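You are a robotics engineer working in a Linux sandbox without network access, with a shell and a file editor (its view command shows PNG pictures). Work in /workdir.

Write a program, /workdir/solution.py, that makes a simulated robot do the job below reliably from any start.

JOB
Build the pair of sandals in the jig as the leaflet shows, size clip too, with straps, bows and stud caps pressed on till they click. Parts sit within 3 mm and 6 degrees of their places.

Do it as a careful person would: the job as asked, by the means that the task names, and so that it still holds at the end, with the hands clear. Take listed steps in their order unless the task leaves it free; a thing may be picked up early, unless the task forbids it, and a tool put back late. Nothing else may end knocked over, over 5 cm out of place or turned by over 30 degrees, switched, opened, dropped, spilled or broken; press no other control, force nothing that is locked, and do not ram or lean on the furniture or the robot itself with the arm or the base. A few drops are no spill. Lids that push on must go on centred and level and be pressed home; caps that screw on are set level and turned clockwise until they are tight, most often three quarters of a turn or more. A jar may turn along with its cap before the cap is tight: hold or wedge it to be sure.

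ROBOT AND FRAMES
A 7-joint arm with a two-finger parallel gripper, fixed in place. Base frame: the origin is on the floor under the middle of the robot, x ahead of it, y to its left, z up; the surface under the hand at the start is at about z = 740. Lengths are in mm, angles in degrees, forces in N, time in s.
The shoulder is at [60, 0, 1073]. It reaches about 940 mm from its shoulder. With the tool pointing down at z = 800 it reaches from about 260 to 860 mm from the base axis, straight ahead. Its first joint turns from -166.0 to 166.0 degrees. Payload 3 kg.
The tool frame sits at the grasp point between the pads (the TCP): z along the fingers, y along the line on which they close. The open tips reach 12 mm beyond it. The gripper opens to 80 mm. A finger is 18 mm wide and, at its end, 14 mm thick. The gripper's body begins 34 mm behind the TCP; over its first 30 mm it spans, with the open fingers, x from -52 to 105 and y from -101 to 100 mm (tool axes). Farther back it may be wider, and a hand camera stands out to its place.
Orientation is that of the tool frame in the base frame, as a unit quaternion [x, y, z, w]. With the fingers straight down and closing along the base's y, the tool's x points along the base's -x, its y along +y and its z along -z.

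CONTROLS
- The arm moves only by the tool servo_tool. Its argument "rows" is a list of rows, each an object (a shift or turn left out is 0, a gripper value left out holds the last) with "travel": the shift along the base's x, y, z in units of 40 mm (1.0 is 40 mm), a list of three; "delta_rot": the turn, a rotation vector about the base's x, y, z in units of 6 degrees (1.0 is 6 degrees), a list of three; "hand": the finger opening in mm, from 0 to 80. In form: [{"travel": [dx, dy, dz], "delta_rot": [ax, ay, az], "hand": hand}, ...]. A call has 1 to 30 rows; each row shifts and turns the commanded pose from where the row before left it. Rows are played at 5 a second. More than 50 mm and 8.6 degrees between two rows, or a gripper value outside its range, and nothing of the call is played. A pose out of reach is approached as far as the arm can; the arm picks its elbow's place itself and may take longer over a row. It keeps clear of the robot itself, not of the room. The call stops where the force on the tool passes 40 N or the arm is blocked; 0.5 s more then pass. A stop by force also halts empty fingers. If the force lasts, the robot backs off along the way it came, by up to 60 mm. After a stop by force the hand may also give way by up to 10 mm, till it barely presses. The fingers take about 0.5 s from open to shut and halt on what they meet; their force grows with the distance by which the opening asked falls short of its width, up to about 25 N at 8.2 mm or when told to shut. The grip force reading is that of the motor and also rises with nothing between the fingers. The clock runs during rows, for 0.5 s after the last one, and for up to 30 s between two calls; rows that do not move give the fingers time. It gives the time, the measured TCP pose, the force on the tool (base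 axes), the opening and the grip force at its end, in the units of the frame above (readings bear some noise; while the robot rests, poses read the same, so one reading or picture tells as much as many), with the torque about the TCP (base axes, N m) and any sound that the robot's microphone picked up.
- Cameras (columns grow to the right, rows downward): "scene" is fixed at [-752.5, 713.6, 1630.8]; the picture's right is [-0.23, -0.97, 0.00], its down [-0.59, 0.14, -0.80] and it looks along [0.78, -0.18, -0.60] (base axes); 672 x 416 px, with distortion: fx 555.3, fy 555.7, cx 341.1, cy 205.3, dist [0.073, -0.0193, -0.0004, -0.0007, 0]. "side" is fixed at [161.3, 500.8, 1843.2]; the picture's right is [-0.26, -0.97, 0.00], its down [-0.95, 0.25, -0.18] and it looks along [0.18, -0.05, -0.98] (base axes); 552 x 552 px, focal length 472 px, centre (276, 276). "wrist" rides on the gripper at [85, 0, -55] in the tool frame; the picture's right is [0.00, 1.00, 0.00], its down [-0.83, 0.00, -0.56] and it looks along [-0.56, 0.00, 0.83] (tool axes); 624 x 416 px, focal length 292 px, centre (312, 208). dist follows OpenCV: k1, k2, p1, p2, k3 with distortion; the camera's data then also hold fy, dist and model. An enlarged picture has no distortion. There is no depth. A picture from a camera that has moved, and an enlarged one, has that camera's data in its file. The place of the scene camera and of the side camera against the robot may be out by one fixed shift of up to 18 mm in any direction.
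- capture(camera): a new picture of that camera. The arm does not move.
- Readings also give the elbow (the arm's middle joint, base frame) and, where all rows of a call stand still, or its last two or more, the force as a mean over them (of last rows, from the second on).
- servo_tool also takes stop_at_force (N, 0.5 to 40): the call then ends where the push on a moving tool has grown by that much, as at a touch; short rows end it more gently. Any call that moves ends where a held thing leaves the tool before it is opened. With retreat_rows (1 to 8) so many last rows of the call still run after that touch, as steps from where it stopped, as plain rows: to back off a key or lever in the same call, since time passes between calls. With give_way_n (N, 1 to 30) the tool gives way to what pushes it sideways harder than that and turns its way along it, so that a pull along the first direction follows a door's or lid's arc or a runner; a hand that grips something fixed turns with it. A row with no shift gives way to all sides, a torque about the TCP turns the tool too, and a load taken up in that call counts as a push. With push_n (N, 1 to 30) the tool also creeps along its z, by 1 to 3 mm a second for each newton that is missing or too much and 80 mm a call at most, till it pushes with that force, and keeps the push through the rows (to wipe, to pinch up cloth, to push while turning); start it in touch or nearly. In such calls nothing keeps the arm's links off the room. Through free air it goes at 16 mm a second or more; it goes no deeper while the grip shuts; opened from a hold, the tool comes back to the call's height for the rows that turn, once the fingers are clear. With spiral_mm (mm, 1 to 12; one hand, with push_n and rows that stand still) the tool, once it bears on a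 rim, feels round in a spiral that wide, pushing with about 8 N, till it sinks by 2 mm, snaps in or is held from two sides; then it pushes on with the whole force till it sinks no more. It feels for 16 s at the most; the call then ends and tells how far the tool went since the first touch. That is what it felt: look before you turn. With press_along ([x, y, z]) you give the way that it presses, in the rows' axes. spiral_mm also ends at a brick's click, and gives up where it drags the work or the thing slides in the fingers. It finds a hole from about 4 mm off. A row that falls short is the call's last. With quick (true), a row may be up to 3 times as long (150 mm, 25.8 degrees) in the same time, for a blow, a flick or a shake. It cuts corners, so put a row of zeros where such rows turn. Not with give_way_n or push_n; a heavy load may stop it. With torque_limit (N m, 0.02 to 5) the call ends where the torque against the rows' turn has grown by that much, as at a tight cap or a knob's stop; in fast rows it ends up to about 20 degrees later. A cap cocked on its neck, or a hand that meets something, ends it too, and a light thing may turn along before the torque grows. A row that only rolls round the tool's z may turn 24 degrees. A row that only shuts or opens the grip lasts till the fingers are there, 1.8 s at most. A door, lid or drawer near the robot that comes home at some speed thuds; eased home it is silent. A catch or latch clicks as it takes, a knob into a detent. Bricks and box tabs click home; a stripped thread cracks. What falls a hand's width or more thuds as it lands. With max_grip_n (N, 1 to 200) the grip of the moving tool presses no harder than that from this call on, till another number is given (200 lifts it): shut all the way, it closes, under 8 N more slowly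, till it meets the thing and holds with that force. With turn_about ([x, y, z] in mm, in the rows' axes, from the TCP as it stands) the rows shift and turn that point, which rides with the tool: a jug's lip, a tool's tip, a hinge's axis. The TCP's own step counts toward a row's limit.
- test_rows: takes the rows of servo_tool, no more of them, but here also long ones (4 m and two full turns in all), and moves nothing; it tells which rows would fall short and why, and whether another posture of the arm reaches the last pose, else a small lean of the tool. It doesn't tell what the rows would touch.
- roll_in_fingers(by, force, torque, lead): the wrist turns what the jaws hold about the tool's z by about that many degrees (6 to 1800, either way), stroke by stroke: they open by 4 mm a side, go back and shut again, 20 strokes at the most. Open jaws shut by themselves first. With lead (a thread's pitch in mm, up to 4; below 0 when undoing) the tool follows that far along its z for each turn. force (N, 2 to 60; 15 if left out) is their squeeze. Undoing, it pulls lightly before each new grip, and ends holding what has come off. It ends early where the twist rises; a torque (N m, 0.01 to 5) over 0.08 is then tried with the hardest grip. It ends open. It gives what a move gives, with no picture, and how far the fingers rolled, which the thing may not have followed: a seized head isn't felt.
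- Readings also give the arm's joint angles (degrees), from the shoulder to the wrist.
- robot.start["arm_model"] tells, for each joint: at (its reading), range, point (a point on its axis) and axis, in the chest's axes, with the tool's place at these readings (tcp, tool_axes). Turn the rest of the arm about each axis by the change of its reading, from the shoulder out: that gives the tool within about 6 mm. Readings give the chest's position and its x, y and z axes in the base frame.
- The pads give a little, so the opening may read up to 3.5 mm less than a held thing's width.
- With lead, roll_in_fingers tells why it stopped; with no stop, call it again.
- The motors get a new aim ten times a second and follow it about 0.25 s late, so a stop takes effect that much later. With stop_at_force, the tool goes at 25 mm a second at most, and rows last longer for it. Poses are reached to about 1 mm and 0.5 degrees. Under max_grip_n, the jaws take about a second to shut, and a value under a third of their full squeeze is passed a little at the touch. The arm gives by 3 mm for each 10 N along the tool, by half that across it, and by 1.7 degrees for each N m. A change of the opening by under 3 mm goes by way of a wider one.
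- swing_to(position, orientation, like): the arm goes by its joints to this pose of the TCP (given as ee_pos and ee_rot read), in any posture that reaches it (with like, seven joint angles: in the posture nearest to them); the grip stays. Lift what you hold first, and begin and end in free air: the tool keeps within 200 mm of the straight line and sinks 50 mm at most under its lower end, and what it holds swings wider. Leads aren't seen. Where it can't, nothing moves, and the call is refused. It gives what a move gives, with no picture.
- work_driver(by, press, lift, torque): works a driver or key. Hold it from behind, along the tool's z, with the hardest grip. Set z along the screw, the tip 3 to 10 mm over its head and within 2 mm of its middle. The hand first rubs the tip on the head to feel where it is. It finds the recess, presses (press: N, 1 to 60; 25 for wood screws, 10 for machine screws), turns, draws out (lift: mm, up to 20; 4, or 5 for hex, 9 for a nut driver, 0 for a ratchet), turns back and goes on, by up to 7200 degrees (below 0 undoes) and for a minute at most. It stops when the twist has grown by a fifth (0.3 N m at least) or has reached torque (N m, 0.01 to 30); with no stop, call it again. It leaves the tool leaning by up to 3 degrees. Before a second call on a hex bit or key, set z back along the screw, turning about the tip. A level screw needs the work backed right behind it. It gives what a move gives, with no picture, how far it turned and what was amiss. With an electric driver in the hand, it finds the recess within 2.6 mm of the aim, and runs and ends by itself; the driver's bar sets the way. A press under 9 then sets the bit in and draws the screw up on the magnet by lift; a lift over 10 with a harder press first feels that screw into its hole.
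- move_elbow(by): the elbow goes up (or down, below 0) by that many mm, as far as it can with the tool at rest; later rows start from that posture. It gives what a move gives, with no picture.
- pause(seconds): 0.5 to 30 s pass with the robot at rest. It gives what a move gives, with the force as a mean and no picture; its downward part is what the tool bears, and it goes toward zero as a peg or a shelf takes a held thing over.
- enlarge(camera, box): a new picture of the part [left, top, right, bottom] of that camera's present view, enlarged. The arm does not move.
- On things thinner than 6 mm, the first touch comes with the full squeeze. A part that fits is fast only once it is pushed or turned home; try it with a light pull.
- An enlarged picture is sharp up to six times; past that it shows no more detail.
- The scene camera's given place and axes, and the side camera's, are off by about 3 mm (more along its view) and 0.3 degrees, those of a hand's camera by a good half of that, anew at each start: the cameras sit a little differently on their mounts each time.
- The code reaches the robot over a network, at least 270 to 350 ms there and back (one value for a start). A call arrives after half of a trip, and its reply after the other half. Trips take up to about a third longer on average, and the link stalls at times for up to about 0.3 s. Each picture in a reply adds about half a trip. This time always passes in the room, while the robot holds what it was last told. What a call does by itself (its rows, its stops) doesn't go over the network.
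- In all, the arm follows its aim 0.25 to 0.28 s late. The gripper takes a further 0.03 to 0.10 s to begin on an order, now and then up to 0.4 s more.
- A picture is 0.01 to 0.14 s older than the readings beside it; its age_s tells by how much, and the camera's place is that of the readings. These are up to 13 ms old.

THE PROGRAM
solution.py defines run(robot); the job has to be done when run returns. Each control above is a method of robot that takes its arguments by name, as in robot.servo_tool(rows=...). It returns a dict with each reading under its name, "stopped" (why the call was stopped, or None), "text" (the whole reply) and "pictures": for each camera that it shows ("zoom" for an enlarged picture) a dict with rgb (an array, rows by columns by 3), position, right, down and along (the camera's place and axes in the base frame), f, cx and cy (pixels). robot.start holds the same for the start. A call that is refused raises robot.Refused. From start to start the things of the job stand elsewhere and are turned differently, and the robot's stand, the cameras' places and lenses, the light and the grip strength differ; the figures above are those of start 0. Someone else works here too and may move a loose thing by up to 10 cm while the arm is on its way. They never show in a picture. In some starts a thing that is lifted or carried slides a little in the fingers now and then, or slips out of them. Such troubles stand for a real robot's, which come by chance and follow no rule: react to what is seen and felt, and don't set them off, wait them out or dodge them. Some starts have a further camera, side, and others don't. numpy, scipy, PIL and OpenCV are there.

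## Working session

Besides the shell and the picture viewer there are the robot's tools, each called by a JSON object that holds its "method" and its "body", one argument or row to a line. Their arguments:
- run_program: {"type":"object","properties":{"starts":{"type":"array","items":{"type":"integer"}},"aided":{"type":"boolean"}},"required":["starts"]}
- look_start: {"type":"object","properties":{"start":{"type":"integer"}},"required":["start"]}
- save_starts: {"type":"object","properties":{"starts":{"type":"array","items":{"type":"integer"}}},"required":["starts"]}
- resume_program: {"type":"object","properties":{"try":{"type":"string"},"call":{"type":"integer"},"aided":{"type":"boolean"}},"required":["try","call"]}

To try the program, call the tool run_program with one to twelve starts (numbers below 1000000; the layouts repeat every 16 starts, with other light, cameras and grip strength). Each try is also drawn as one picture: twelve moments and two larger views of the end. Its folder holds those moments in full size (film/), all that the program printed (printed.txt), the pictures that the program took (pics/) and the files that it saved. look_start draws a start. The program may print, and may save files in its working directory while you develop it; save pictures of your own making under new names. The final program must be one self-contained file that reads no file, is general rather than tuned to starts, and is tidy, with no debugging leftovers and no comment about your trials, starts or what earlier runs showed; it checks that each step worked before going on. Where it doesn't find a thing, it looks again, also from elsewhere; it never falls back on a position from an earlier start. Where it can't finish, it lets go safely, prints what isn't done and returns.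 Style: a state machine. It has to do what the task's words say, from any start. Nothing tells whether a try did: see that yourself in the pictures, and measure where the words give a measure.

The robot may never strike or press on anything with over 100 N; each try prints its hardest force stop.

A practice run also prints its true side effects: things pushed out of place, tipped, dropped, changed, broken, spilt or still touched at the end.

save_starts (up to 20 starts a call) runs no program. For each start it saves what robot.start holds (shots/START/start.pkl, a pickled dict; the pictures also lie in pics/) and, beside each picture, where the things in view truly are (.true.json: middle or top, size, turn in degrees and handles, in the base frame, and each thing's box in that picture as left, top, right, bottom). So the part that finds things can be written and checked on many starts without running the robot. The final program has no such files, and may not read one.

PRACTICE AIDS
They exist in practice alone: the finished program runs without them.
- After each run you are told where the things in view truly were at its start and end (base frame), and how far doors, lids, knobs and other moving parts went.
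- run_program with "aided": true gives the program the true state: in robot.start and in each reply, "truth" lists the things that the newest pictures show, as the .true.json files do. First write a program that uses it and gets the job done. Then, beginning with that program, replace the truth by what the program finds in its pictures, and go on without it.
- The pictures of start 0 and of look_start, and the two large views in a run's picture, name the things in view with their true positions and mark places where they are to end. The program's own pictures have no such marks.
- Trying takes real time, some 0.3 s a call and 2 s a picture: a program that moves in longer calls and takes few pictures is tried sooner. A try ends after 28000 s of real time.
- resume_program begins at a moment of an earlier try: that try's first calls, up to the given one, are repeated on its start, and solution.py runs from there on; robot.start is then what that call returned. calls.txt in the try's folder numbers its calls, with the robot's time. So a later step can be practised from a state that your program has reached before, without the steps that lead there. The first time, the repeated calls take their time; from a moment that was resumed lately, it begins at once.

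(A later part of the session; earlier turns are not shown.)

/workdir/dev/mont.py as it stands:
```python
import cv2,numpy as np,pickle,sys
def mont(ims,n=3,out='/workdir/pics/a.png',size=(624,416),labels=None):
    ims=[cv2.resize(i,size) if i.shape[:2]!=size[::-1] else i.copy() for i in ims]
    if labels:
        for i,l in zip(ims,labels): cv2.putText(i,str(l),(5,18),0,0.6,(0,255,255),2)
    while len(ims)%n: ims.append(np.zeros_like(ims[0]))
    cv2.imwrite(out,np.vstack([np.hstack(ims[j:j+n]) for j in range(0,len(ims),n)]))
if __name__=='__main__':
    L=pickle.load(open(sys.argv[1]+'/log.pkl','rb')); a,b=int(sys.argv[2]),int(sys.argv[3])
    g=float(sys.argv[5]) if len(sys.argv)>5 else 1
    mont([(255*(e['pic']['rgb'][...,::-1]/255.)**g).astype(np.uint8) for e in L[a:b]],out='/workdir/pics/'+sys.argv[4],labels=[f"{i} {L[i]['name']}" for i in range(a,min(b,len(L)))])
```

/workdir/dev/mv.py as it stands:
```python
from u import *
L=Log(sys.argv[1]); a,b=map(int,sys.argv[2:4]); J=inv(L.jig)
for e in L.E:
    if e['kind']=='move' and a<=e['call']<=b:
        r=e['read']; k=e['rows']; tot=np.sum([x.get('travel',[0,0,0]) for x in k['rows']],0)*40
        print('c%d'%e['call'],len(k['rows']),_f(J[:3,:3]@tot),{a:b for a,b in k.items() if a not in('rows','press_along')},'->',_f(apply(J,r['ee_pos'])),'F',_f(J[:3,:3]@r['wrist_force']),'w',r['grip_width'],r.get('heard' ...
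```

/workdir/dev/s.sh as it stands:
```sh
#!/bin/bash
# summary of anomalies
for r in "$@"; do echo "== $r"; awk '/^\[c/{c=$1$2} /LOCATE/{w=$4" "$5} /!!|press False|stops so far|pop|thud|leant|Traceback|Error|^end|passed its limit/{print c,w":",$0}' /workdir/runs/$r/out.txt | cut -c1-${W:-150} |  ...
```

{"method": "run_program", "body": {
  "starts": [76,77,78,79,80,81,82,83,84,85,86,87],
  "aided": false
}}

```text
start 76: the program ran to its end; ended at 1279 s after 720 calls; force stops 0; side effects: none; picture: runs/044_start76/film.png
truly, at the start (base frame, mm): rubber outsole middle [551.0, 220.0, 772.0], turned -41.0 degrees; cork midsole middle [261.0, 533.0, 766.0], turned -43.0 degrees; pink footbed middle [687.0, 102.0, 762.0], turned -41.0 degrees; rubber outsole middle [326.0, 472.0, 772.0], turned -43.0 degrees; cork midsole middle [619.0, 161.0, 766.0], turned -41.0 degrees; pink footbed middle [195.0, 595.0, 762.0], turned -43.0 degrees; size clip middle [435.0, 234.0, 747.0], turned 144.0 degrees; heel strap middle [521.0, 597.0, 748.0], turned -15.0 degrees; instep strap middle [338.0, 656.0, 774.0], turned -46.0 degrees; toe strap middle [402.0, 699.0, 762.0], turned 83.0 degrees; pink bow middle [178.0, 437.0, 745.0], turned -112.0 degrees; gold stud cap middle [245.0, 366.0, 746.0], turned -176.0 degrees; heel strap middle [657.0, 442.0, 748.0], turned 179.0 degrees; instep strap middle [740.0, 264.0, 774.0], turned -46.0 degrees; toe strap middle [760.0, 379.0, 762.0], turned 118.0 degrees; pink bow middle [575.0, 546.0, 745.0], turned 85.0 degrees
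truly, at the end (base frame, mm): rubber outsole middle [475.0, 429.0, 764.0], turned -45.0 degrees; cork midsole middle [475.0, 429.0, 765.0], turned -45.0 degrees; pink footbed middle [475.0, 429.0, 773.0], turned -45.0 degrees; rubber outsole middle [543.0, 361.0, 764.0], turned -46.0 degrees; cork midsole middle [543.0, 361.0, 765.0], turned -46.0 degrees; pink footbed middle [543.0, 361.0, 773.0], turned -46.0 degrees; size clip middle [421.0, 376.0, 810.0], turned -45.0 degrees; heel strap middle [435.0, 390.0, 788.0], turned -45.0 degrees; instep strap middle [473.0, 428.0, 790.0], turned -45.0 degrees; toe strap middle [500.0, 454.0, 784.0], turned 135.0 degrees; pink bow middle [568.0, 385.0, 808.0], turned 134.0 degrees; gold stud cap middle [473.0, 428.0, 821.0], turned 165.0 degrees; heel strap middle [504.0, 322.0, 788.0], turned -46.0 degrees; instep strap middle [542.0, 359.0, 790.0], turned -46.0 degrees; toe strap middle [568.0, 385.0, 784.0], turned 135.0 degrees; pink bow middle [500.0, 454.0, 808.0], turned 134.0 degrees
Both sandals are built.

start 77: the program ran to its end; ended at 1810 s after 997 calls; force stops 0; side effects: none; picture: runs/044_start77/film.png
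truly, at the start (base frame, mm): rubber outsole middle [512.0, 214.0, 772.0], turned -49.0 degrees; cork midsole middle [202.0, 517.0, 766.0], turned -43.0 degrees; pink footbed middle [630.0, 78.0, 762.0], turned -49.0 degrees; rubber outsole middle [267.0, 455.0, 772.0], turned -43.0 degrees; cork midsole middle [571.0, 146.0, 766.0], turned -49.0 degrees; pink footbed middle [136.0, 578.0, 762.0], turned -43.0 degrees; size clip middle [560.0, 519.0, 747.0], turned 4.0 degrees; heel strap middle [303.0, 737.0, 748.0], turned -44.0 degrees; instep strap middle [311.0, 626.0, 774.0], turned -40.0 degrees; toe strap middle [404.0, 714.0, 762.0], turned 11.0 degrees; pink bow middle [368.0, 214.0, 745.0], turned 41.0 degrees; gold stud cap middle [515.0, 507.0, 746.0], turned -29.0 degrees; heel strap middle [313.0, 372.0, 755.0], turned 169.0 degrees; instep strap middle [684.0, 302.0, 774.0], turned -35.0 degrees; toe strap middle [406.0, 157.0, 762.0], turned 143.0 degrees; pink bow middle [140.0, 384.0, 745.0], turned -125.0 degrees
truly, at the end (base frame, mm): rubber outsole middle [404.0, 430.0, 764.0], turned -46.0 degrees; cork midsole middle [404.0, 430.0, 765.0], turned -46.0 degrees; pink footbed middle [404.0, 430.0, 773.0], turned -46.0 degrees; rubber outsole middle [473.0, 362.0, 764.0], turned -44.0 degrees; cork midsole middle [473.0, 362.0, 765.0], turned -44.0 degrees; pink footbed middle [473.0, 362.0, 773.0], turned -44.0 degrees; size clip middle [560.0, 519.0, 747.0], turned 4.0 degrees; heel strap middle [434.0, 322.0, 788.0], turned -44.0 degrees; instep strap middle [402.0, 429.0, 790.0], turned -46.0 degrees; toe strap middle [429.0, 455.0, 784.0], turned 133.0 degrees; pink bow middle [429.0, 455.0, 808.0], turned 134.0 degrees; gold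 stud cap middle [402.0, 429.0, 821.0], turned -179.0 degrees; heel strap middle [364.0, 392.0, 788.0], turned -45.0 degrees; instep strap middle [472.0, 361.0, 790.0], turned -44.0 degrees; toe strap middle [497.0, 387.0, 784.0], turned 136.0 degrees; pink bow middle [497.0, 387.0, 808.0], turned 135.0 degrees
Not done: right stud cap, left size clip

start 78: the program ran to its end; ended at 1394 s after 772 calls; force stops 0; side effects: none; picture: runs/044_start78/film.png
truly, at the start (base frame, mm): rubber outsole middle [265.0, 323.0, 772.0], turned -45.0 degrees; cork midsole middle [-29.0, 683.0, 766.0], turned -44.0 degrees; pink footbed middle [392.0, 196.0, 762.0], turned -45.0 degrees; rubber outsole middle [36.0, 621.0, 772.0], turned -44.0 degrees; cork midsole middle [328.0, 260.0, 766.0], turned -45.0 degrees; pink footbed middle [-95.0, 745.0, 762.0], turned -44.0 degrees; size clip middle [354.0, 571.0, 747.0], turned -54.0 degrees; heel strap middle [251.0, 642.0, 755.0], turned -40.0 degrees; instep strap middle [130.0, 810.0, 774.0], turned -27.0 degrees; toe strap middle [64.0, 479.0, 762.0], turned -26.0 degrees; pink bow middle [-26.0, 538.0, 745.0], turned 55.0 degrees; gold stud cap middle [361.0, 661.0, 746.0], turned 111.0 degrees; heel strap middle [585.0, 444.0, 748.0], turned -14.0 degrees; instep strap middle [433.0, 411.0, 774.0], turned -46.0 degrees; toe strap middle [516.0, 275.0, 762.0], turned -123.0 degrees; pink bow middle [391.0, 521.0, 745.0], turned -36.0 degrees
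truly, at the end (base frame, mm): rubber outsole middle [193.0, 570.0, 764.0], turned -45.0 degrees; cork midsole middle [193.0, 570.0, 765.0], turned -45.0 degrees; pink footbed middle [193.0, 570.0, 773.0], turned -45.0 degrees; rubber outsole middle [261.0, 503.0, 764.0], turned -45.0 degrees; cork midsole middle [261.0, 502.0, 765.0], turned -45.0 degrees; pink footbed middle [261.0, 502.0, 773.0], turned -45.0 degrees; size clip middle [139.0, 517.0, 810.0], turned 135.0 degrees; heel strap middle [153.0, 531.0, 788.0], turned -45.0 degrees; instep strap middle [191.0, 569.0, 790.0], turned 135.0 degrees; toe strap middle [218.0, 595.0, 784.0], turned -45.0 degrees; pink bow middle [286.0, 527.0, 808.0], turned -45.0 degrees; gold stud cap middle [259.0, 501.0, 821.0], turned 124.0 degrees; heel strap middle [222.0, 463.0, 788.0], turned -45.0 degrees; instep strap middle [259.0, 501.0, 790.0], turned -45.0 degrees; toe strap middle [286.0, 527.0, 784.0], turned -45.0 degrees; pink bow middle [218.0, 595.0, 808.0], turned -45.0 degrees
Both sandals are built.

start 79: the program ran to its end; ended at 1401 s after 783 calls; force stops 0; side effects: none; picture: runs/044_start79/film.png
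truly, at the start (base frame, mm): rubber outsole middle [524.0, 241.0, 772.0], turned -41.0 degrees; cork midsole middle [219.0, 544.0, 766.0], turned -36.0 degrees; pink footbed middle [660.0, 123.0, 762.0], turned -41.0 degrees; rubber outsole middle [291.0, 491.0, 772.0], turned -36.0 degrees; cork midsole middle [592.0, 182.0, 766.0], turned -41.0 degrees; pink footbed middle [146.0, 597.0, 762.0], turned -36.0 degrees; size clip middle [354.0, 270.0, 747.0], turned -143.0 degrees; heel strap middle [384.0, 721.0, 748.0], turned 78.0 degrees; instep strap middle [345.0, 648.0, 774.0], turned -44.0 degrees; toe strap middle [304.0, 788.0, 762.0], turned -127.0 degrees; pink bow middle [335.0, 333.0, 745.0], turned -127.0 degrees; gold stud cap middle [130.0, 462.0, 746.0], turned 32.0 degrees; heel strap middle [600.0, 358.0, 756.0], turned 139.0 degrees; instep strap middle [721.0, 331.0, 774.0], turned -27.0 degrees; toe strap middle [605.0, 500.0, 762.0], turned 161.0 degrees; pink bow middle [387.0, 242.0, 745.0], turned -140.0 degrees
truly, at the end (base frame, mm): rubber outsole middle [440.0, 464.0, 764.0], turned -46.0 degrees; cork midsole middle [439.0, 463.0, 765.0], turned -46.0 degrees; pink footbed middle [439.0, 463.0, 773.0], turned -46.0 degrees; rubber outsole middle [509.0, 398.0, 764.0], turned -45.0 degrees; cork midsole middle [508.0, 398.0, 765.0], turned -45.0 degrees; pink footbed middle [508.0, 398.0, 773.0], turned -45.0 degrees; size clip middle [385.0, 410.0, 810.0], turned -46.0 degrees; heel strap middle [400.0, 425.0, 788.0], turned -46.0 degrees; instep strap middle [438.0, 462.0, 790.0], turned -46.0 degrees; toe strap middle [533.0, 423.0, 784.0], turned 135.0 degrees; pink bow middle [533.0, 423.0, 808.0], turned 135.0 degrees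; gold stud cap middle [438.0, 462.0, 821.0], turned -12.0 degrees; heel strap middle [470.0, 359.0, 788.0], turned -44.0 degrees; instep strap middle [507.0, 397.0, 790.0], turned -45.0 degrees; toe strap middle [464.0, 488.0, 784.0], turned 134.0 degrees; pink bow middle [464.0, 488.0, 808.0], turned -46.0 degrees
Both sandals are built.

start 80: the program ran to its end; ended at 1340 s after 760 calls; force stops 0; side effects: none; picture: runs/044_start80/film.png
truly, at the start (base frame, mm): rubber outsole middle [377.0, 278.0, 772.0], turned -51.0 degrees; cork midsole middle [43.0, 601.0, 766.0], turned -44.0 degrees; pink footbed middle [490.0, 138.0, 762.0], turned -51.0 degrees; rubber outsole middle [107.0, 539.0, 772.0], turned -44.0 degrees; cork midsole middle [434.0, 208.0, 766.0], turned -51.0 degrees; pink footbed middle [-23.0, 664.0, 762.0], turned -44.0 degrees; size clip middle [171.0, 356.0, 747.0], turned 12.0 degrees; heel strap middle [341.0, 639.0, 748.0], turned 24.0 degrees; instep strap middle [165.0, 698.0, 774.0], turned -45.0 degrees; toe strap middle [281.0, 817.0, 762.0], turned -109.0 degrees; pink bow middle [-26.0, 514.0, 745.0], turned -176.0 degrees; gold stud cap middle [-103.0, 587.0, 746.0], turned -131.0 degrees; heel strap middle [703.0, 394.0, 748.0], turned -115.0 degrees; instep strap middle [525.0, 337.0, 774.0], turned -45.0 degrees; toe strap middle [533.0, 435.0, 762.0], turned -71.0 degrees; pink bow middle [460.0, 513.0, 745.0], turned -60.0 degrees
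truly, at the end (base frame, mm): rubber outsole middle [262.0, 501.0, 764.0], turned -44.0 degrees; cork midsole middle [263.0, 501.0, 765.0], turned -44.0 degrees; pink footbed middle [263.0, 501.0, 773.0], turned -44.0 degrees; rubber outsole middle [331.0, 432.0, 764.0], turned -45.0 degrees; cork midsole middle [331.0, 431.0, 765.0], turned -45.0 degrees; pink footbed middle [331.0, 431.0, 773.0], turned -45.0 degrees; size clip middle [211.0, 446.0, 810.0], turned 135.0 degrees; heel strap middle [224.0, 461.0, 788.0], turned -45.0 degrees; instep strap middle [261.0, 499.0, 790.0], turned -45.0 degrees; toe strap middle [356.0, 456.0, 784.0], turned -45.0 degrees; pink bow middle [356.0, 456.0, 808.0], turned 136.0 degrees; gold stud cap middle [330.0, 430.0, 821.0], turned 179.0 degrees; heel strap middle [292.0, 392.0, 788.0], turned -45.0 degrees; instep strap middle [330.0, 430.0, 790.0], turned -45.0 degrees; toe strap middle [287.0, 526.0, 784.0], turned -44.0 degrees; pink bow middle [287.0, 526.0, 808.0], turned -45.0 degrees
Both sandals are built.

start 81: the program ran to its end; ended at 1493 s after 808 calls; force stops 0; side effects: none; picture: runs/044_start81/film.png
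truly, at the start (base frame, mm): rubber outsole middle [630.0, 85.0, 772.0], turned -41.0 degrees; cork midsole middle [339.0, 379.0, 766.0], turned -39.0 degrees; pink footbed middle [766.0, -33.0, 762.0], turned -41.0 degrees; rubber outsole middle [409.0, 323.0, 772.0], turned -39.0 degrees; cork midsole middle [698.0, 27.0, 766.0], turned -41.0 degrees; pink footbed middle [269.0, 435.0, 762.0], turned -39.0 degrees; size clip middle [658.0, 365.0, 747.0], turned -45.0 degrees; heel strap middle [527.0, 507.0, 748.0], turned -78.0 degrees; instep strap middle [448.0, 486.0, 774.0], turned -45.0 degrees; toe strap middle [611.0, 460.0, 762.0], turned 146.0 degrees; pink bow middle [455.0, 168.0, 745.0], turned -120.0 degrees; gold stud cap middle [262.0, 305.0, 746.0], turned -100.0 degrees; heel strap middle [728.0, 258.0, 750.0], turned -172.0 degrees; instep strap middle [808.0, 125.0, 774.0], turned -45.0 degrees; toe strap middle [893.0, 190.0, 762.0], turned 23.0 degrees; pink bow middle [663.0, -90.0, 745.0], turned 107.0 degrees
truly, at the end (base frame, mm): rubber outsole middle [547.0, 288.0, 764.0], turned -45.0 degrees; cork midsole middle [547.0, 288.0, 765.0], turned -45.0 degrees; pink footbed middle [547.0, 288.0, 773.0], turned -45.0 degrees; rubber outsole middle [614.0, 220.0, 764.0], turned -45.0 degrees; cork midsole middle [614.0, 220.0, 765.0], turned -45.0 degrees; pink footbed middle [614.0, 220.0, 773.0], turned -45.0 degrees; size clip middle [494.0, 234.0, 810.0], turned 135.0 degrees; heel strap middle [508.0, 249.0, 788.0], turned -45.0 degrees; instep strap middle [546.0, 287.0, 790.0], turned -45.0 degrees; toe strap middle [572.0, 313.0, 784.0], turned 135.0 degrees; pink bow middle [572.0, 313.0, 808.0], turned 134.0 degrees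; gold stud cap middle [546.0, 287.0, 821.0], turned -40.0 degrees; heel strap middle [575.0, 181.0, 788.0], turned -46.0 degrees; instep strap middle [613.0, 218.0, 790.0], turned -45.0 degrees; toe strap middle [639.0, 244.0, 784.0], turned 135.0 degrees; pink bow middle [639.0, 244.0, 808.0], turned 134.0 degrees
Both sandals are built.

start 82: the program ran to its end; ended at 1403 s after 791 calls; force stops 1, the hardest at 40 N; side effects: none; picture: runs/044_start82/film.png
truly, at the start (base frame, mm): rubber outsole middle [650.0, 194.0, 772.0], turned -50.0 degrees; cork midsole middle [314.0, 547.0, 766.0], turned -44.0 degrees; pink footbed middle [767.0, 56.0, 762.0], turned -50.0 degrees; rubber outsole middle [379.0, 485.0, 772.0], turned -44.0 degrees; cork midsole middle [709.0, 125.0, 766.0], turned -50.0 degrees; pink footbed middle [248.0, 609.0, 762.0], turned -44.0 degrees; size clip middle [701.0, 541.0, 747.0], turned 15.0 degrees; heel strap middle [509.0, 671.0, 748.0], turned -74.0 degrees; instep strap middle [451.0, 630.0, 774.0], turned -44.0 degrees; toe strap middle [257.0, 428.0, 762.0], turned 58.0 degrees; pink bow middle [485.0, 232.0, 745.0], turned -130.0 degrees; gold stud cap middle [598.0, 242.0, 746.0], turned -146.0 degrees; heel strap middle [818.0, 398.0, 748.0], turned 146.0 degrees; instep strap middle [792.0, 257.0, 774.0], turned -45.0 degrees; toe strap middle [875.0, 328.0, 762.0], turned -66.0 degrees; pink bow middle [409.0, 385.0, 745.0], turned 75.0 degrees
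truly, at the end (base frame, mm): rubber outsole middle [546.0, 430.0, 764.0], turned -45.0 degrees; cork midsole middle [547.0, 431.0, 765.0], turned -45.0 degrees; pink footbed middle [547.0, 430.0, 773.0], turned -45.0 degrees; rubber outsole middle [614.0, 362.0, 764.0], turned -44.0 degrees; cork midsole middle [614.0, 362.0, 765.0], turned -44.0 degrees; pink footbed middle [614.0, 362.0, 773.0], turned -44.0 degrees; size clip middle [492.0, 377.0, 810.0], turned -45.0 degrees; heel strap middle [507.0, 392.0, 788.0], turned -46.0 degrees; instep strap middle [545.0, 429.0, 790.0], turned -46.0 degrees; toe strap middle [571.0, 455.0, 784.0], turned 134.0 degrees; pink bow middle [639.0, 387.0, 808.0], turned 135.0 degrees; gold stud cap middle [545.0, 429.0, 821.0], turned 111.0 degrees; heel strap middle [576.0, 323.0, 788.0], turned -44.0 degrees; instep strap middle [613.0, 361.0, 790.0], turned -44.0 degrees; toe strap middle [639.0, 387.0, 784.0], turned 136.0 degrees; pink bow middle [571.0, 455.0, 808.0], turned 134.0 degrees
Both sandals are built.

start 83: the program ran to its end; ended at 1332 s after 751 calls; force stops 1, the hardest at 40 N; side effects: none; picture: runs/044_start83/film.png
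truly, at the start (base frame, mm): rubber outsole middle [538.0, 320.0, 772.0], turned -44.0 degrees; cork midsole middle [182.0, 594.0, 766.0], turned -43.0 degrees; pink footbed middle [668.0, 195.0, 762.0], turned -44.0 degrees; rubber outsole middle [248.0, 534.0, 772.0], turned -43.0 degrees; cork midsole middle [603.0, 258.0, 766.0], turned -44.0 degrees; pink footbed middle [116.0, 655.0, 762.0], turned -43.0 degrees; size clip middle [476.0, 238.0, 747.0], turned 115.0 degrees; heel strap middle [383.0, 713.0, 748.0], turned 134.0 degrees; instep strap middle [298.0, 726.0, 774.0], turned -46.0 degrees; toe strap middle [499.0, 699.0, 762.0], turned 155.0 degrees; pink bow middle [411.0, 322.0, 745.0], turned -37.0 degrees; gold stud cap middle [309.0, 402.0, 746.0], turned -149.0 degrees; heel strap middle [679.0, 507.0, 748.0], turned -117.0 degrees; instep strap middle [721.0, 370.0, 774.0], turned -44.0 degrees; toe strap middle [744.0, 438.0, 762.0], turned -10.0 degrees; pink bow middle [349.0, 356.0, 745.0], turned 113.0 degrees
truly, at the end (base frame, mm): rubber outsole middle [440.0, 535.0, 764.0], turned -45.0 degrees; cork midsole middle [439.0, 534.0, 765.0], turned -45.0 degrees; pink footbed middle [439.0, 535.0, 773.0], turned -45.0 degrees; rubber outsole middle [507.0, 467.0, 764.0], turned -45.0 degrees; cork midsole middle [507.0, 467.0, 765.0], turned -45.0 degrees; pink footbed middle [507.0, 467.0, 773.0], turned -45.0 degrees; size clip middle [385.0, 481.0, 810.0], turned 134.0 degrees; heel strap middle [400.0, 496.0, 788.0], turned -45.0 degrees; instep strap middle [438.0, 533.0, 790.0], turned -45.0 degrees; toe strap middle [464.0, 559.0, 784.0], turned 135.0 degrees; pink bow middle [532.0, 492.0, 808.0], turned -46.0 degrees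; gold stud cap middle [505.0, 465.0, 821.0], turned -171.0 degrees; heel strap middle [468.0, 428.0, 788.0], turned -45.0 degrees; instep strap middle [505.0, 465.0, 790.0], turned -45.0 degrees; toe strap middle [532.0, 492.0, 784.0], turned 134.0 degrees; pink bow middle [464.0, 559.0, 808.0], turned 134.0 degrees
Both sandals are built.

start 84: the program ran to its end; ended at 1397 s after 764 calls; force stops 0; side effects: none; picture: runs/044_start84/film.png
truly, at the start (base frame, mm): rubber outsole middle [528.0, 330.0, 772.0], turned -44.0 degrees; cork midsole middle [218.0, 628.0, 766.0], turned -47.0 degrees; pink footbed middle [657.0, 205.0, 762.0], turned -44.0 degrees; rubber outsole middle [279.0, 563.0, 772.0], turned -47.0 degrees; cork midsole middle [592.0, 268.0, 766.0], turned -44.0 degrees; pink footbed middle [156.0, 694.0, 762.0], turned -47.0 degrees; size clip middle [417.0, 249.0, 747.0], turned -127.0 degrees; heel strap middle [375.0, 814.0, 748.0], turned 44.0 degrees; instep strap middle [340.0, 714.0, 774.0], turned -48.0 degrees; toe strap middle [337.0, 415.0, 762.0], turned -56.0 degrees; pink bow middle [571.0, 609.0, 745.0], turned -67.0 degrees; gold stud cap middle [159.0, 515.0, 746.0], turned 118.0 degrees; heel strap middle [701.0, 461.0, 748.0], turned -44.0 degrees; instep strap middle [710.0, 361.0, 774.0], turned -44.0 degrees; toe strap middle [504.0, 179.0, 762.0], turned -133.0 degrees; pink bow middle [416.0, 358.0, 745.0], turned -85.0 degrees
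truly, at the end (base frame, mm): rubber outsole middle [440.0, 537.0, 764.0], turned -45.0 degrees; cork midsole middle [439.0, 537.0, 765.0], turned -45.0 degrees; pink footbed middle [439.0, 537.0, 773.0], turned -45.0 degrees; rubber outsole middle [507.0, 468.0, 764.0], turned -45.0 degrees; cork midsole middle [507.0, 468.0, 765.0], turned -45.0 degrees; pink footbed middle [507.0, 468.0, 773.0], turned -45.0 degrees; size clip middle [386.0, 483.0, 810.0], turned -46.0 degrees; heel strap middle [468.0, 429.0, 788.0], turned -45.0 degrees; instep strap middle [438.0, 535.0, 790.0], turned -45.0 degrees; toe strap middle [464.0, 562.0, 784.0], turned -44.0 degrees; pink bow middle [464.0, 562.0, 808.0], turned 136.0 degrees; gold stud cap middle [438.0, 535.0, 821.0], turned 94.0 degrees; heel strap middle [400.0, 497.0, 788.0], turned -44.0 degrees; instep strap middle [505.0, 467.0, 790.0], turned -45.0 degrees; toe strap middle [531.0, 493.0, 784.0], turned -45.0 degrees; pink bow middle [531.0, 493.0, 808.0], turned -46.0 degrees
Both sandals are built.

start 85: the program ran to its end; ended at 1298 s after 735 calls; force stops 0; side effects: none; picture: runs/044_start85/film.png
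truly, at the start (base frame, mm): rubber outsole middle [581.0, 204.0, 772.0], turned -45.0 degrees; cork midsole middle [285.0, 519.0, 766.0], turned -43.0 degrees; pink footbed middle [708.0, 76.0, 762.0], turned -45.0 degrees; rubber outsole middle [351.0, 458.0, 772.0], turned -43.0 degrees; cork midsole middle [644.0, 140.0, 766.0], turned -45.0 degrees; pink footbed middle [219.0, 580.0, 762.0], turned -43.0 degrees; size clip middle [584.0, 484.0, 747.0], turned -130.0 degrees; heel strap middle [358.0, 799.0, 748.0], turned -116.0 degrees; instep strap middle [377.0, 627.0, 774.0], turned -45.0 degrees; toe strap middle [591.0, 554.0, 762.0], turned 163.0 degrees; pink bow middle [471.0, 620.0, 745.0], turned -79.0 degrees; gold stud cap middle [564.0, 54.0, 746.0], turned 2.0 degrees; heel strap middle [679.0, 437.0, 748.0], turned -46.0 degrees; instep strap middle [721.0, 272.0, 774.0], turned -45.0 degrees; toe strap middle [879.0, 329.0, 762.0], turned -72.0 degrees; pink bow middle [360.0, 229.0, 745.0], turned -96.0 degrees
truly, at the end (base frame, mm): rubber outsole middle [474.0, 431.0, 764.0], turned -45.0 degrees; cork midsole middle [474.0, 431.0, 765.0], turned -45.0 degrees; pink footbed middle [474.0, 431.0, 773.0], turned -45.0 degrees; rubber outsole middle [543.0, 361.0, 764.0], turned -45.0 degrees; cork midsole middle [543.0, 361.0, 765.0], turned -45.0 degrees; pink footbed middle [543.0, 361.0, 773.0], turned -45.0 degrees; size clip middle [420.0, 377.0, 810.0], turned -44.0 degrees; heel strap middle [504.0, 321.0, 788.0], turned -45.0 degrees; instep strap middle [472.0, 429.0, 790.0], turned -45.0 degrees; toe strap middle [499.0, 456.0, 784.0], turned 135.0 degrees; pink bow middle [499.0, 456.0, 808.0], turned -45.0 degrees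; gold stud cap middle [542.0, 359.0, 821.0], turned 38.0 degrees; heel strap middle [435.0, 392.0, 788.0], turned -45.0 degrees; instep strap middle [542.0, 359.0, 790.0], turned -45.0 degrees; toe strap middle [568.0, 385.0, 784.0], turned 135.0 degrees; pink bow middle [568.0, 385.0, 808.0], turned -46.0 degrees
Both sandals are built.

start 86: the program ran to its end; ended at 1369 s after 756 calls; force stops 0; side effects: none; picture: runs/044_start86/film.png
truly, at the start (base frame, mm): rubber outsole middle [603.0, 256.0, 772.0], turned -44.0 degrees; cork midsole middle [312.0, 543.0, 766.0], turned -46.0 degrees; pink footbed middle [732.0, 131.0, 762.0], turned -44.0 degrees; rubber outsole middle [374.0, 478.0, 772.0], turned -46.0 degrees; cork midsole middle [667.0, 194.0, 766.0], turned -44.0 degrees; pink footbed middle [249.0, 608.0, 762.0], turned -46.0 degrees; size clip middle [592.0, 99.0, 747.0], turned 107.0 degrees; heel strap middle [572.0, 608.0, 748.0], turned 40.0 degrees; instep strap middle [419.0, 651.0, 774.0], turned -41.0 degrees; toe strap middle [623.0, 560.0, 762.0], turned 127.0 degrees; pink bow middle [482.0, 299.0, 745.0], turned -56.0 degrees; gold stud cap middle [210.0, 498.0, 746.0], turned 88.0 degrees; heel strap middle [648.0, 465.0, 755.0], turned -65.0 degrees; instep strap middle [767.0, 314.0, 774.0], turned -46.0 degrees; toe strap middle [897.0, 300.0, 762.0], turned -10.0 degrees; pink bow middle [845.0, 365.0, 745.0], turned 94.0 degrees
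truly, at the end (base frame, mm): rubber outsole middle [511.0, 466.0, 764.0], turned -44.0 degrees; cork midsole middle [511.0, 465.0, 765.0], turned -44.0 degrees; pink footbed middle [511.0, 465.0, 773.0], turned -44.0 degrees; rubber outsole middle [578.0, 399.0, 764.0], turned -45.0 degrees; cork midsole middle [578.0, 399.0, 765.0], turned -45.0 degrees; pink footbed middle [578.0, 399.0, 773.0], turned -45.0 degrees; size clip middle [456.0, 412.0, 810.0], turned 135.0 degrees; heel strap middle [472.0, 426.0, 788.0], turned -45.0 degrees; instep strap middle [509.0, 464.0, 790.0], turned -45.0 degrees; toe strap middle [535.0, 491.0, 784.0], turned 136.0 degrees; pink bow middle [535.0, 491.0, 808.0], turned -44.0 degrees; gold stud cap middle [509.0, 464.0, 821.0], turned 70.0 degrees; heel strap middle [539.0, 360.0, 788.0], turned -45.0 degrees; instep strap middle [577.0, 398.0, 790.0], turned -45.0 degrees; toe strap middle [603.0, 424.0, 784.0], turned 135.0 degrees; pink bow middle [603.0, 424.0, 808.0], turned -45.0 degrees
Both sandals are built.

start 87: the program ran to its end; ended at 1618 s after 878 calls; force stops 0; side effects: none; picture: runs/044_start87/film.png
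truly, at the start (base frame, mm): rubber outsole middle [505.0, 224.0, 772.0], turned -46.0 degrees; cork midsole middle [182.0, 532.0, 766.0], turned -49.0 degrees; pink footbed middle [629.0, 94.0, 762.0], turned -46.0 degrees; rubber outsole middle [241.0, 465.0, 772.0], turned -49.0 degrees; cork midsole middle [567.0, 159.0, 766.0], turned -46.0 degrees; pink footbed middle [123.0, 600.0, 762.0], turned -49.0 degrees; size clip middle [535.0, 511.0, 747.0], turned 95.0 degrees; heel strap middle [303.0, 750.0, 748.0], turned 49.0 degrees; instep strap middle [318.0, 614.0, 774.0], turned -42.0 degrees; toe strap middle [396.0, 739.0, 762.0], turned 63.0 degrees; pink bow middle [330.0, 287.0, 745.0], turned -64.0 degrees; gold stud cap middle [69.0, 471.0, 746.0], turned 121.0 degrees; heel strap middle [836.0, 247.0, 748.0], turned 114.0 degrees; instep strap middle [671.0, 279.0, 774.0], turned -49.0 degrees; toe strap middle [793.0, 315.0, 762.0], turned 122.0 degrees; pink bow middle [248.0, 329.0, 745.0], turned -159.0 degrees
truly, at the end (base frame, mm): rubber outsole middle [404.0, 429.0, 764.0], turned -45.0 degrees; cork midsole middle [403.0, 429.0, 765.0], turned -45.0 degrees; pink footbed middle [403.0, 429.0, 773.0], turned -45.0 degrees; rubber outsole middle [472.0, 361.0, 764.0], turned -46.0 degrees; cork midsole middle [471.0, 361.0, 765.0], turned -46.0 degrees; pink footbed middle [471.0, 361.0, 773.0], turned -46.0 degrees; size clip middle [349.0, 375.0, 810.0], turned -45.0 degrees; heel strap middle [364.0, 390.0, 788.0], turned -45.0 degrees; instep strap middle [402.0, 428.0, 790.0], turned -45.0 degrees; toe strap middle [428.0, 454.0, 784.0], turned 136.0 degrees; pink bow middle [428.0, 454.0, 808.0], turned -45.0 degrees; gold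 stud cap middle [402.0, 428.0, 821.0], turned 70.0 degrees; heel strap middle [432.0, 322.0, 788.0], turned -45.0 degrees; instep strap middle [470.0, 359.0, 790.0], turned -46.0 degrees; toe strap middle [497.0, 385.0, 784.0], turned 134.0 degrees; pink bow middle [497.0, 385.0, 808.0], turned -46.0 degrees
Both sandals are built.
```

```bash
cd /workdir && W=170 N=12 dev/s.sh 044_start7{6,7,8,9} 044_start8{0,1,2,3,4,5,6,7}
```

```text
== 044_start76
[c646v169] left size: !! The size clip has moved.
[c653v170] left size: !! The size clip is not where it was seen.
[c719v193] left size: !! Both sandals are built.
[c719v193] left size: end 1053s calls 720
== 044_start77
[c628v161] right stud:     c631 {'heard': 'thud', 'stopped in row 16': 'the held thing left the tool; the commanded pose is now the measured one'} F -0.4,-0.2,-1.3 w 0.0
[c628v161] right stud: !! carry: the part slipped from the fingers
[c996v342] right stud: !! Not done: right stud cap, left size clip
[c996v342] right stud: end 1438s calls 997
== 044_start78
[c685v173] right stud:   press False 9-0 aim 0.7,-0.3,8.5/0.4,0,-0.1 end 1.2,-0.9,3.4/0.4,0,-0.1
[c771v193] left size: !! Both sandals are built.
[c771v193] left size: end 1164s calls 772
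== 044_start79
[c62v25] left outsole: !! carry: the part slipped from the fingers
[c550v150] left bow: !! The bow has moved.
[c604v161] right bow: !! The bow is not where it was seen.
[c782v210] left size: !! Both sandals are built.
[c782v210] left size: end 1134s calls 783
== 044_start80
[c759v186] left size: !! Both sandals are built.
[c759v186] left size: end 1167s calls 760
== 044_start81
[c609v159] left stud: !! The stud cap has moved.
[c661v170] right stud: !! The stud cap is not where it was seen.
[c708v188] right stud:   press False 9-0 aim -0.7,-0.7,8/0,0.1,0.2 end -0.2,-0.5,2.7/0,0.1,0.2
[c786v203] left size:   press False 10-0 aim 0.3,0.6,14.7/-0.1,0,-0.1 end 0.2,-0.2,9.2/-0.1,0,-0.1
[c807v209] left size: !! Both sandals are built.
[c807v209] left size: end 1253s calls 808
== 044_start82
[c224v66] right footbed:     c228 spiral [0.0, -0.4, -3.1] the force on the tool passed its limit F 0.6,-0.4,-0.3 w 48.9
[c646v168] right stud: !! The stud cap has moved.
[c653v169] right stud: !! The stud cap is not where it was seen.
[c790v208] left size: !! Both sandals are built.
[c790v208] left size: end 1151s calls 791
== 044_start83
[c423v116] left heel:     c433 {'stopped in row 1': 'the force on the tool passed its limit at 40 N (the readings are from after the stop); the commanded pose is n'} F -0
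[c438v118] left heel:     c441 {'heard': 'pop, pop, snap'} F 0.9,-0.2,-1.3 w 47.9
[c730v180] left size:   press False 12-2 aim -0.1,0.8,14.4/0.2,0,0 end -0.1,0.9,8.9/0.1,0,-0.2
[c750v186] left size: !! Both sandals are built.
[c750v186] left size: end 1103s calls 751
== 044_start84
[c337v95] right toe:     c342 {'heard': 'pop'} F -0.2,-0.2,-0.3 w 63.6
[c414v113] right instep:     c418 {'heard': 'pop'} F -0.2,-1.3,0.3 w 44.4
[c763v190] left size: !! Both sandals are built.
[c763v190] left size: end 1113s calls 764
== 044_start85
[c163v50] right midsole:   press False 0-0 aim 0.9,0.1,20.6/0.1,0,-0.4 end 1.7,0.4,9.2/3.6,0.5,-0.9
[c163v50] right midsole:   press False 0-0 aim 0.3,-0.1,20.7/0.4,-0.1,0 end 0.5,-0.6,0.9/-4.6,-0.6,0.1
[c734v183] left size: !! Both sandals are built.
[c734v183] left size: end 1085s calls 735
== 044_start86
[c600v151] right bow:   press False 7-0 aim 0.1,0.3,8.3/0,0.3,-0.1 end 1.1,-1.4,4.2/0,0.3,-0.1
[c732v180] left size:   press False 10-0 aim -0.9,-0.2,15/0,0.4,0.1 end -0.9,-0.9,9.8/0,0.4,0.1
[c755v186] left size: !! Both sandals are built.
[c755v186] left size: end 1135s calls 756
== 044_start87
[c570v152] left stud:     c574 {'heard': 'thud', 'stopped in row 8': 'the held thing left the tool; the commanded pose is now the measured one'} F 0.5,0.5,0.4 w 0.2
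[c570v152] left stud: !! carry: the part slipped from the fingers
[c596v163] left stud: !! The stud cap is not where it was seen.
[c628v179] left stud: !! There is no way to grip the stud cap as it lies.
[c664v190] right stud: !! There is no way to grip the stud cap as it lies.
[c664v190] right stud: !! shove ('-110,92,27', '0,48,0')
[c779v216] left size: !! The size clip has moved.
[c787v217] left size: !! The size clip is not where it was seen.
[c877v246] left size: !! Both sandals are built.
[c877v246] left size: end 1292s calls 878
```

```bash
cd /workdir && grep -n "stud cap" runs/044_start77/out.txt | head -3; awk '/LOCATE left stud cap/{f=1} f' runs/044_start77/out.txt | cut -c1-170 | head -90
```

```text
68:[c277 v78] LOCATE left toe strap | stud cap try 1 418s
153:[c578 v149] LOCATE left stud cap | stud cap try 0 910s
163:[c611 v157] LOCATE right stud cap | stud cap try 0 957s
[c578 v149] LOCATE left stud cap | stud cap try 0 910s
  -> stud -24.1,132.8,0.1/48.3,0,0.1  stud:0.95 size:0.52 
[c584 v152] PICK
  grip cost 6 hold 0 pad 0,9 lean 0 strain 1  2s
    elbow 589 20,49,33,94,-35,47,-126,313,137,1225 -> 33,45,17,95,-18,43,-135 278,174,1244 None
[c597 v153] CARRY
[c601 v154] INSERT
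  press True 9-0 aim 0.2,0.3,8.8/0.1,0.2,0 end 0,0.2,1/0,0.2,0
[c606 v155] VERIFY
  seen footL 0.79 -0.6,-0.3,0/0,-0.2,-0.6 | stud 0.83 -0.2,-0.1,0.3/-0.3,0.2,0.4
[c611 v157] LOCATE right stud cap | stud cap try 0 957s
  -> stud -85.9,-205.6,0.9/45.3,-0.1,0.2  stud:0.94 size:0.50 
[c617 v160] PICK
  grip cost 8 hold 0 pad -2,10 lean 15 strain 0  2s
[c628 v161] CARRY
    c631 {'heard': 'thud', 'stopped in row 16': 'the held thing left the tool; the commanded pose is now the measured one'} F -0.4,-0.2,-1.3 w 0.0
!! carry: the part slipped from the fingers
[c631 v162] RECOVER
[c632 v162] SURVEY
  size(-1,172,6) 
[c653 v172] SURVEY
  size(-1,172,6) 
[c673 v182] SURVEY
  size(-1,172,6) 
[c693 v192] SURVEY
  size(-1,172,6) 
[c713 v202] SURVEY
  size(-1,172,6) 
[c733 v212] SURVEY
  size(-1,172,6) 
[c753 v222] SURVEY
    elbow 765 54,42,-50,78,25,82,-41,259,166,1272 -> 28,32,-11,79,1,79,-28 279,99,1295 None
  size(-1,172,6) 
[c774 v232] SURVEY
  size(-1,172,6) 
[c794 v242] SURVEY
  size(-1,172,6) 
[c814 v252] SURVEY
  size(-1,172,6) 
[c834 v262] SURVEY
  size(-1,172,6) 
[c854 v272] SURVEY
  size(-1,172,6) 
[c874 v282] SURVEY
  size(-1,172,6) 
[c894 v292] SURVEY
    elbow 902 75,21,-63,118,8,69,-38,170,127,1355 -> 70,18,-57,119,5,68,-35 172,107,1360 None
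  size(-1,172,6) 
[c915 v302] SURVEY
  size(-1,172,6) 
[c935 v312] SURVEY
    elbow 947 55,42,-51,79,26,82,-41,258,168,1275 -> 28,32,-12,79,2,78,-28 276,97,1298 None
  size(-1,172,6) 
[c956 v322] SURVEY
  size(-1,172,6) 
[c976 v332] SURVEY
  size(-1,172,6) 
[c996 v342] PARK
!! Not done: right stud cap, left size clip
end 1438s calls 997
```

View /workdir/runs/044_start77/film.png

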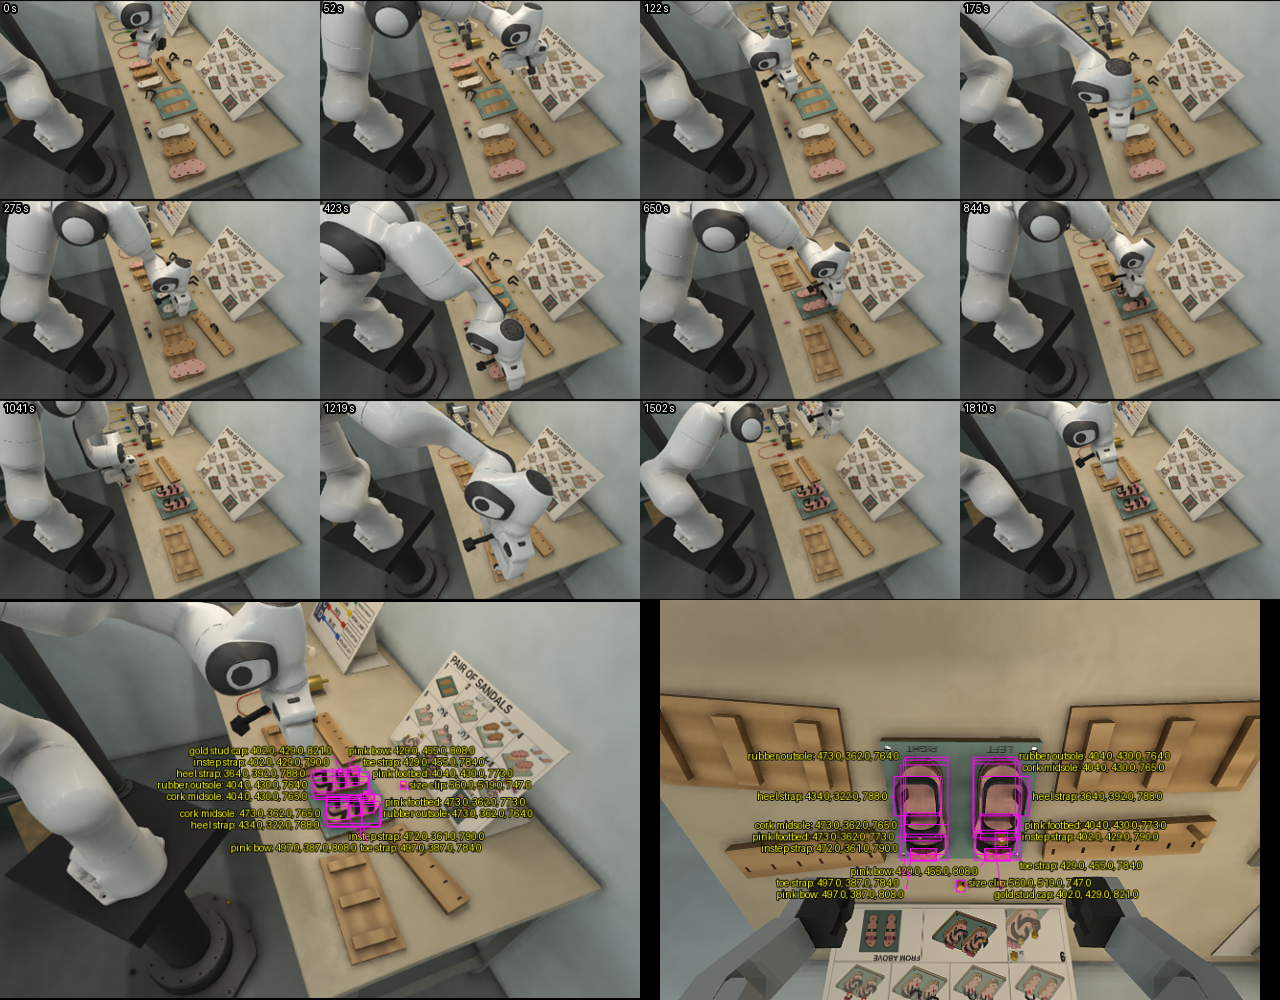

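```bash
cd /workdir/dev && python3 mv.py 044_start77 628 632; cat v.py; cat u.py | head -50; ls ../runs/044_start77 ../runs/044_start77/film
```

```text
c628 7 0,0,16 {'stop_at_force': 14} -> -87.8,-205.2,33.2 F 0.5,0.5,-0.1 w 12.3   M -0.01,-0.01,0 t 1197.2
c631 30 95.4,321.9,80.2 {} -> -100.2,-37.2,117.8 F -0.1,-0.4,-1.3 w 0.0 thud STOP M -0.03,0.06,0 t 1202.4
c632 8 0,0.1,40 {'stop_at_force': 20} -> -100.2,-37.6,159.5 F 0.7,-0.4,-0.3 w 0.0   M 0,0.01,-0.01 t 1205.2
from u import *
# v.py run view[:call] ...   draws the parts as known at the state at that call
L=None;ims=[];lab=[]
for a in sys.argv[1:]:
    if '_' in a: L=Log(a);continue
    n,_,c=a.partition(':');v=L.view(int(n));I=[]
    if c=='h': e=[e for e in L.E if e['kind']=='inhand' and e['view']==int(n)][0];I=[(_SH[e['shape']],v.tool@e['after'])]
    elif c: b=L.builder(int(c));I=[(p.shape,p.frame) for p in [*b.loose,*b.built.values()]]
    ims.append(draw(v,I,clear=v.clear_of(fingers=c!='h')));lab.append(n)
mont(ims,min(4,len(ims)),size=(468,312) if len(ims)>3 else (624,416),labels=lab)
import sys,pickle,time
sys.path.insert(0,'/workdir/dev')
from core import *
from mont import mont
np.set_printoptions(suppress=True,precision=2,linewidth=170)
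def ypr(T): return Rotation.from_matrix(T[:3,:3]).as_euler('ZXY',degrees=True)
def draw(view,items,reach=1.5,g=.75,clear=None):
    im=(255*(view.rgb[...,::-1]/255)**g).astype(np.uint8)
    for shape,T in items:
        e=trace(shape,T,view,view.layer('open') if clear is None else clear,reach)
        uv=np.round(view.project(e.points)).astype(int).clip(0,view.size-1);gr=view.grain(shape.middle(T))
        ok=e.found&(abs(e.offsets*gr)<2*(.12+.3*gr))
        im[uv[ok,1],uv[ok,0]]=(0,255,0);im[uv[~ok,1],uv[~ok,0]]=(0,0,255)
        if gr<.5: im[uv[ok,1],uv[ok,0]-1]=(0,255,0);im[uv[~ok,1],uv[~ok,0]-1]=(0,0,255)
    return im
import glob,warnings
warnings.simplefilter('ignore')
SH={(s.name,s.side):s for f in FAMILIES for s in f}
class Log:
    def __init__(s,d):
        s.d=glob.glob(f'/workdir/runs/{d}')[0];s.E=[];f=open(s.d+'/log.pkl','rb')
        while 1:
            try: s.E.append(pickle.load(f))
            except Exception: break
        s.states=[e for e in s.E if e['kind']=='state'];s.eye=Eye();s.eye.mount=s.states[-1]['mount'];s.eye.table_colour=s.states[-1]['colour']
        s.raw=[e for e in s.E if e['kind']=='view'];s.start=s.E[0]['start'];s.arm=Arm(s.start);s.jig=s.states[-1]['jig']
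    def view(s,n):
        e=s.raw[n];return View({**e['pic'],'rgb':cv2.imdecode(e['pic']['rgb'],1)},s.eye,e['opening'])
    def state(s,call,name=None): return [e for e in s.states if e['call']<=call and name in(None,e['name'])][-1]
    def builder(s,call,name=None):
        e=s.state(call,name)
        if 'frozen' in e:
            b=_thaw(s.E,[k for k,x in enumerate(s.E) if x is e][0]);b.e=e;b.hand.can_reach=lambda T:True;return b
        b=Builder.__new__(Builder);b.bench=Bench(e['jig']);B=[x for x in s.E if x['kind']=='bench' and x['call']<=call]
        if B: b.bench.fixed=B[-1]['fixed'].astype(np.float32);b.bench.usable=B[-1]['usable']
        b.loose=[Part(SH[n,sd],T,su) for n,sd,T,su in e['parts'][0]];b.built={(SH[n,sd],k):Part(SH[n,sd],T) for n,sd,T,k in e['parts'][1]}
        if e['part']:
            b.part=next((p for p in [*b.loose,*b.built.values()] if np.allclose(p.frame,e['part'][2])),Part(SH[e['part'][:2]],e['part'][2]))
        b.in_hand=e['in_hand'];b.hold=e['hold'] and Hold(*e['hold']);b.e=e;return b

def hmap(T,box=None,pts=()):
    im=cv2.applyColorMap(np.clip(T.exact*2.2,0,255).astype(np.uint8),cv2.COLORMAP_JET);im[T.bench.usable==0]//=2
    for p in pts: cv2.circle(im,tuple(T.bench.cells(p).astype(int).tolist()),8,(255,255,255))
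    return im[::-1].copy()
__all__=[k for k in globals() if not k.startswith("__")]
../runs/044_start77:
calls.txt
film
film.png
log.pkl
out.txt
pics
printed.txt
solution.py

../runs/044_start77/film:
00_0s.png
01_52s.png
02_122s.png
03_175s.png
04_275s.png
05_423s.png
06_650s.png
07_844s.png
08_1041s.png
09_1219s.png
10_1502s.png
11_1810s.png
```

```bash
cd /workdir/dev && python3 v.py 044_start77 162 163 164 165 166 167 168 169 170 171 179 189; ls pics/a.png ../pics/a.png 2>/dev/null
```

```text
../pics/a.png
```

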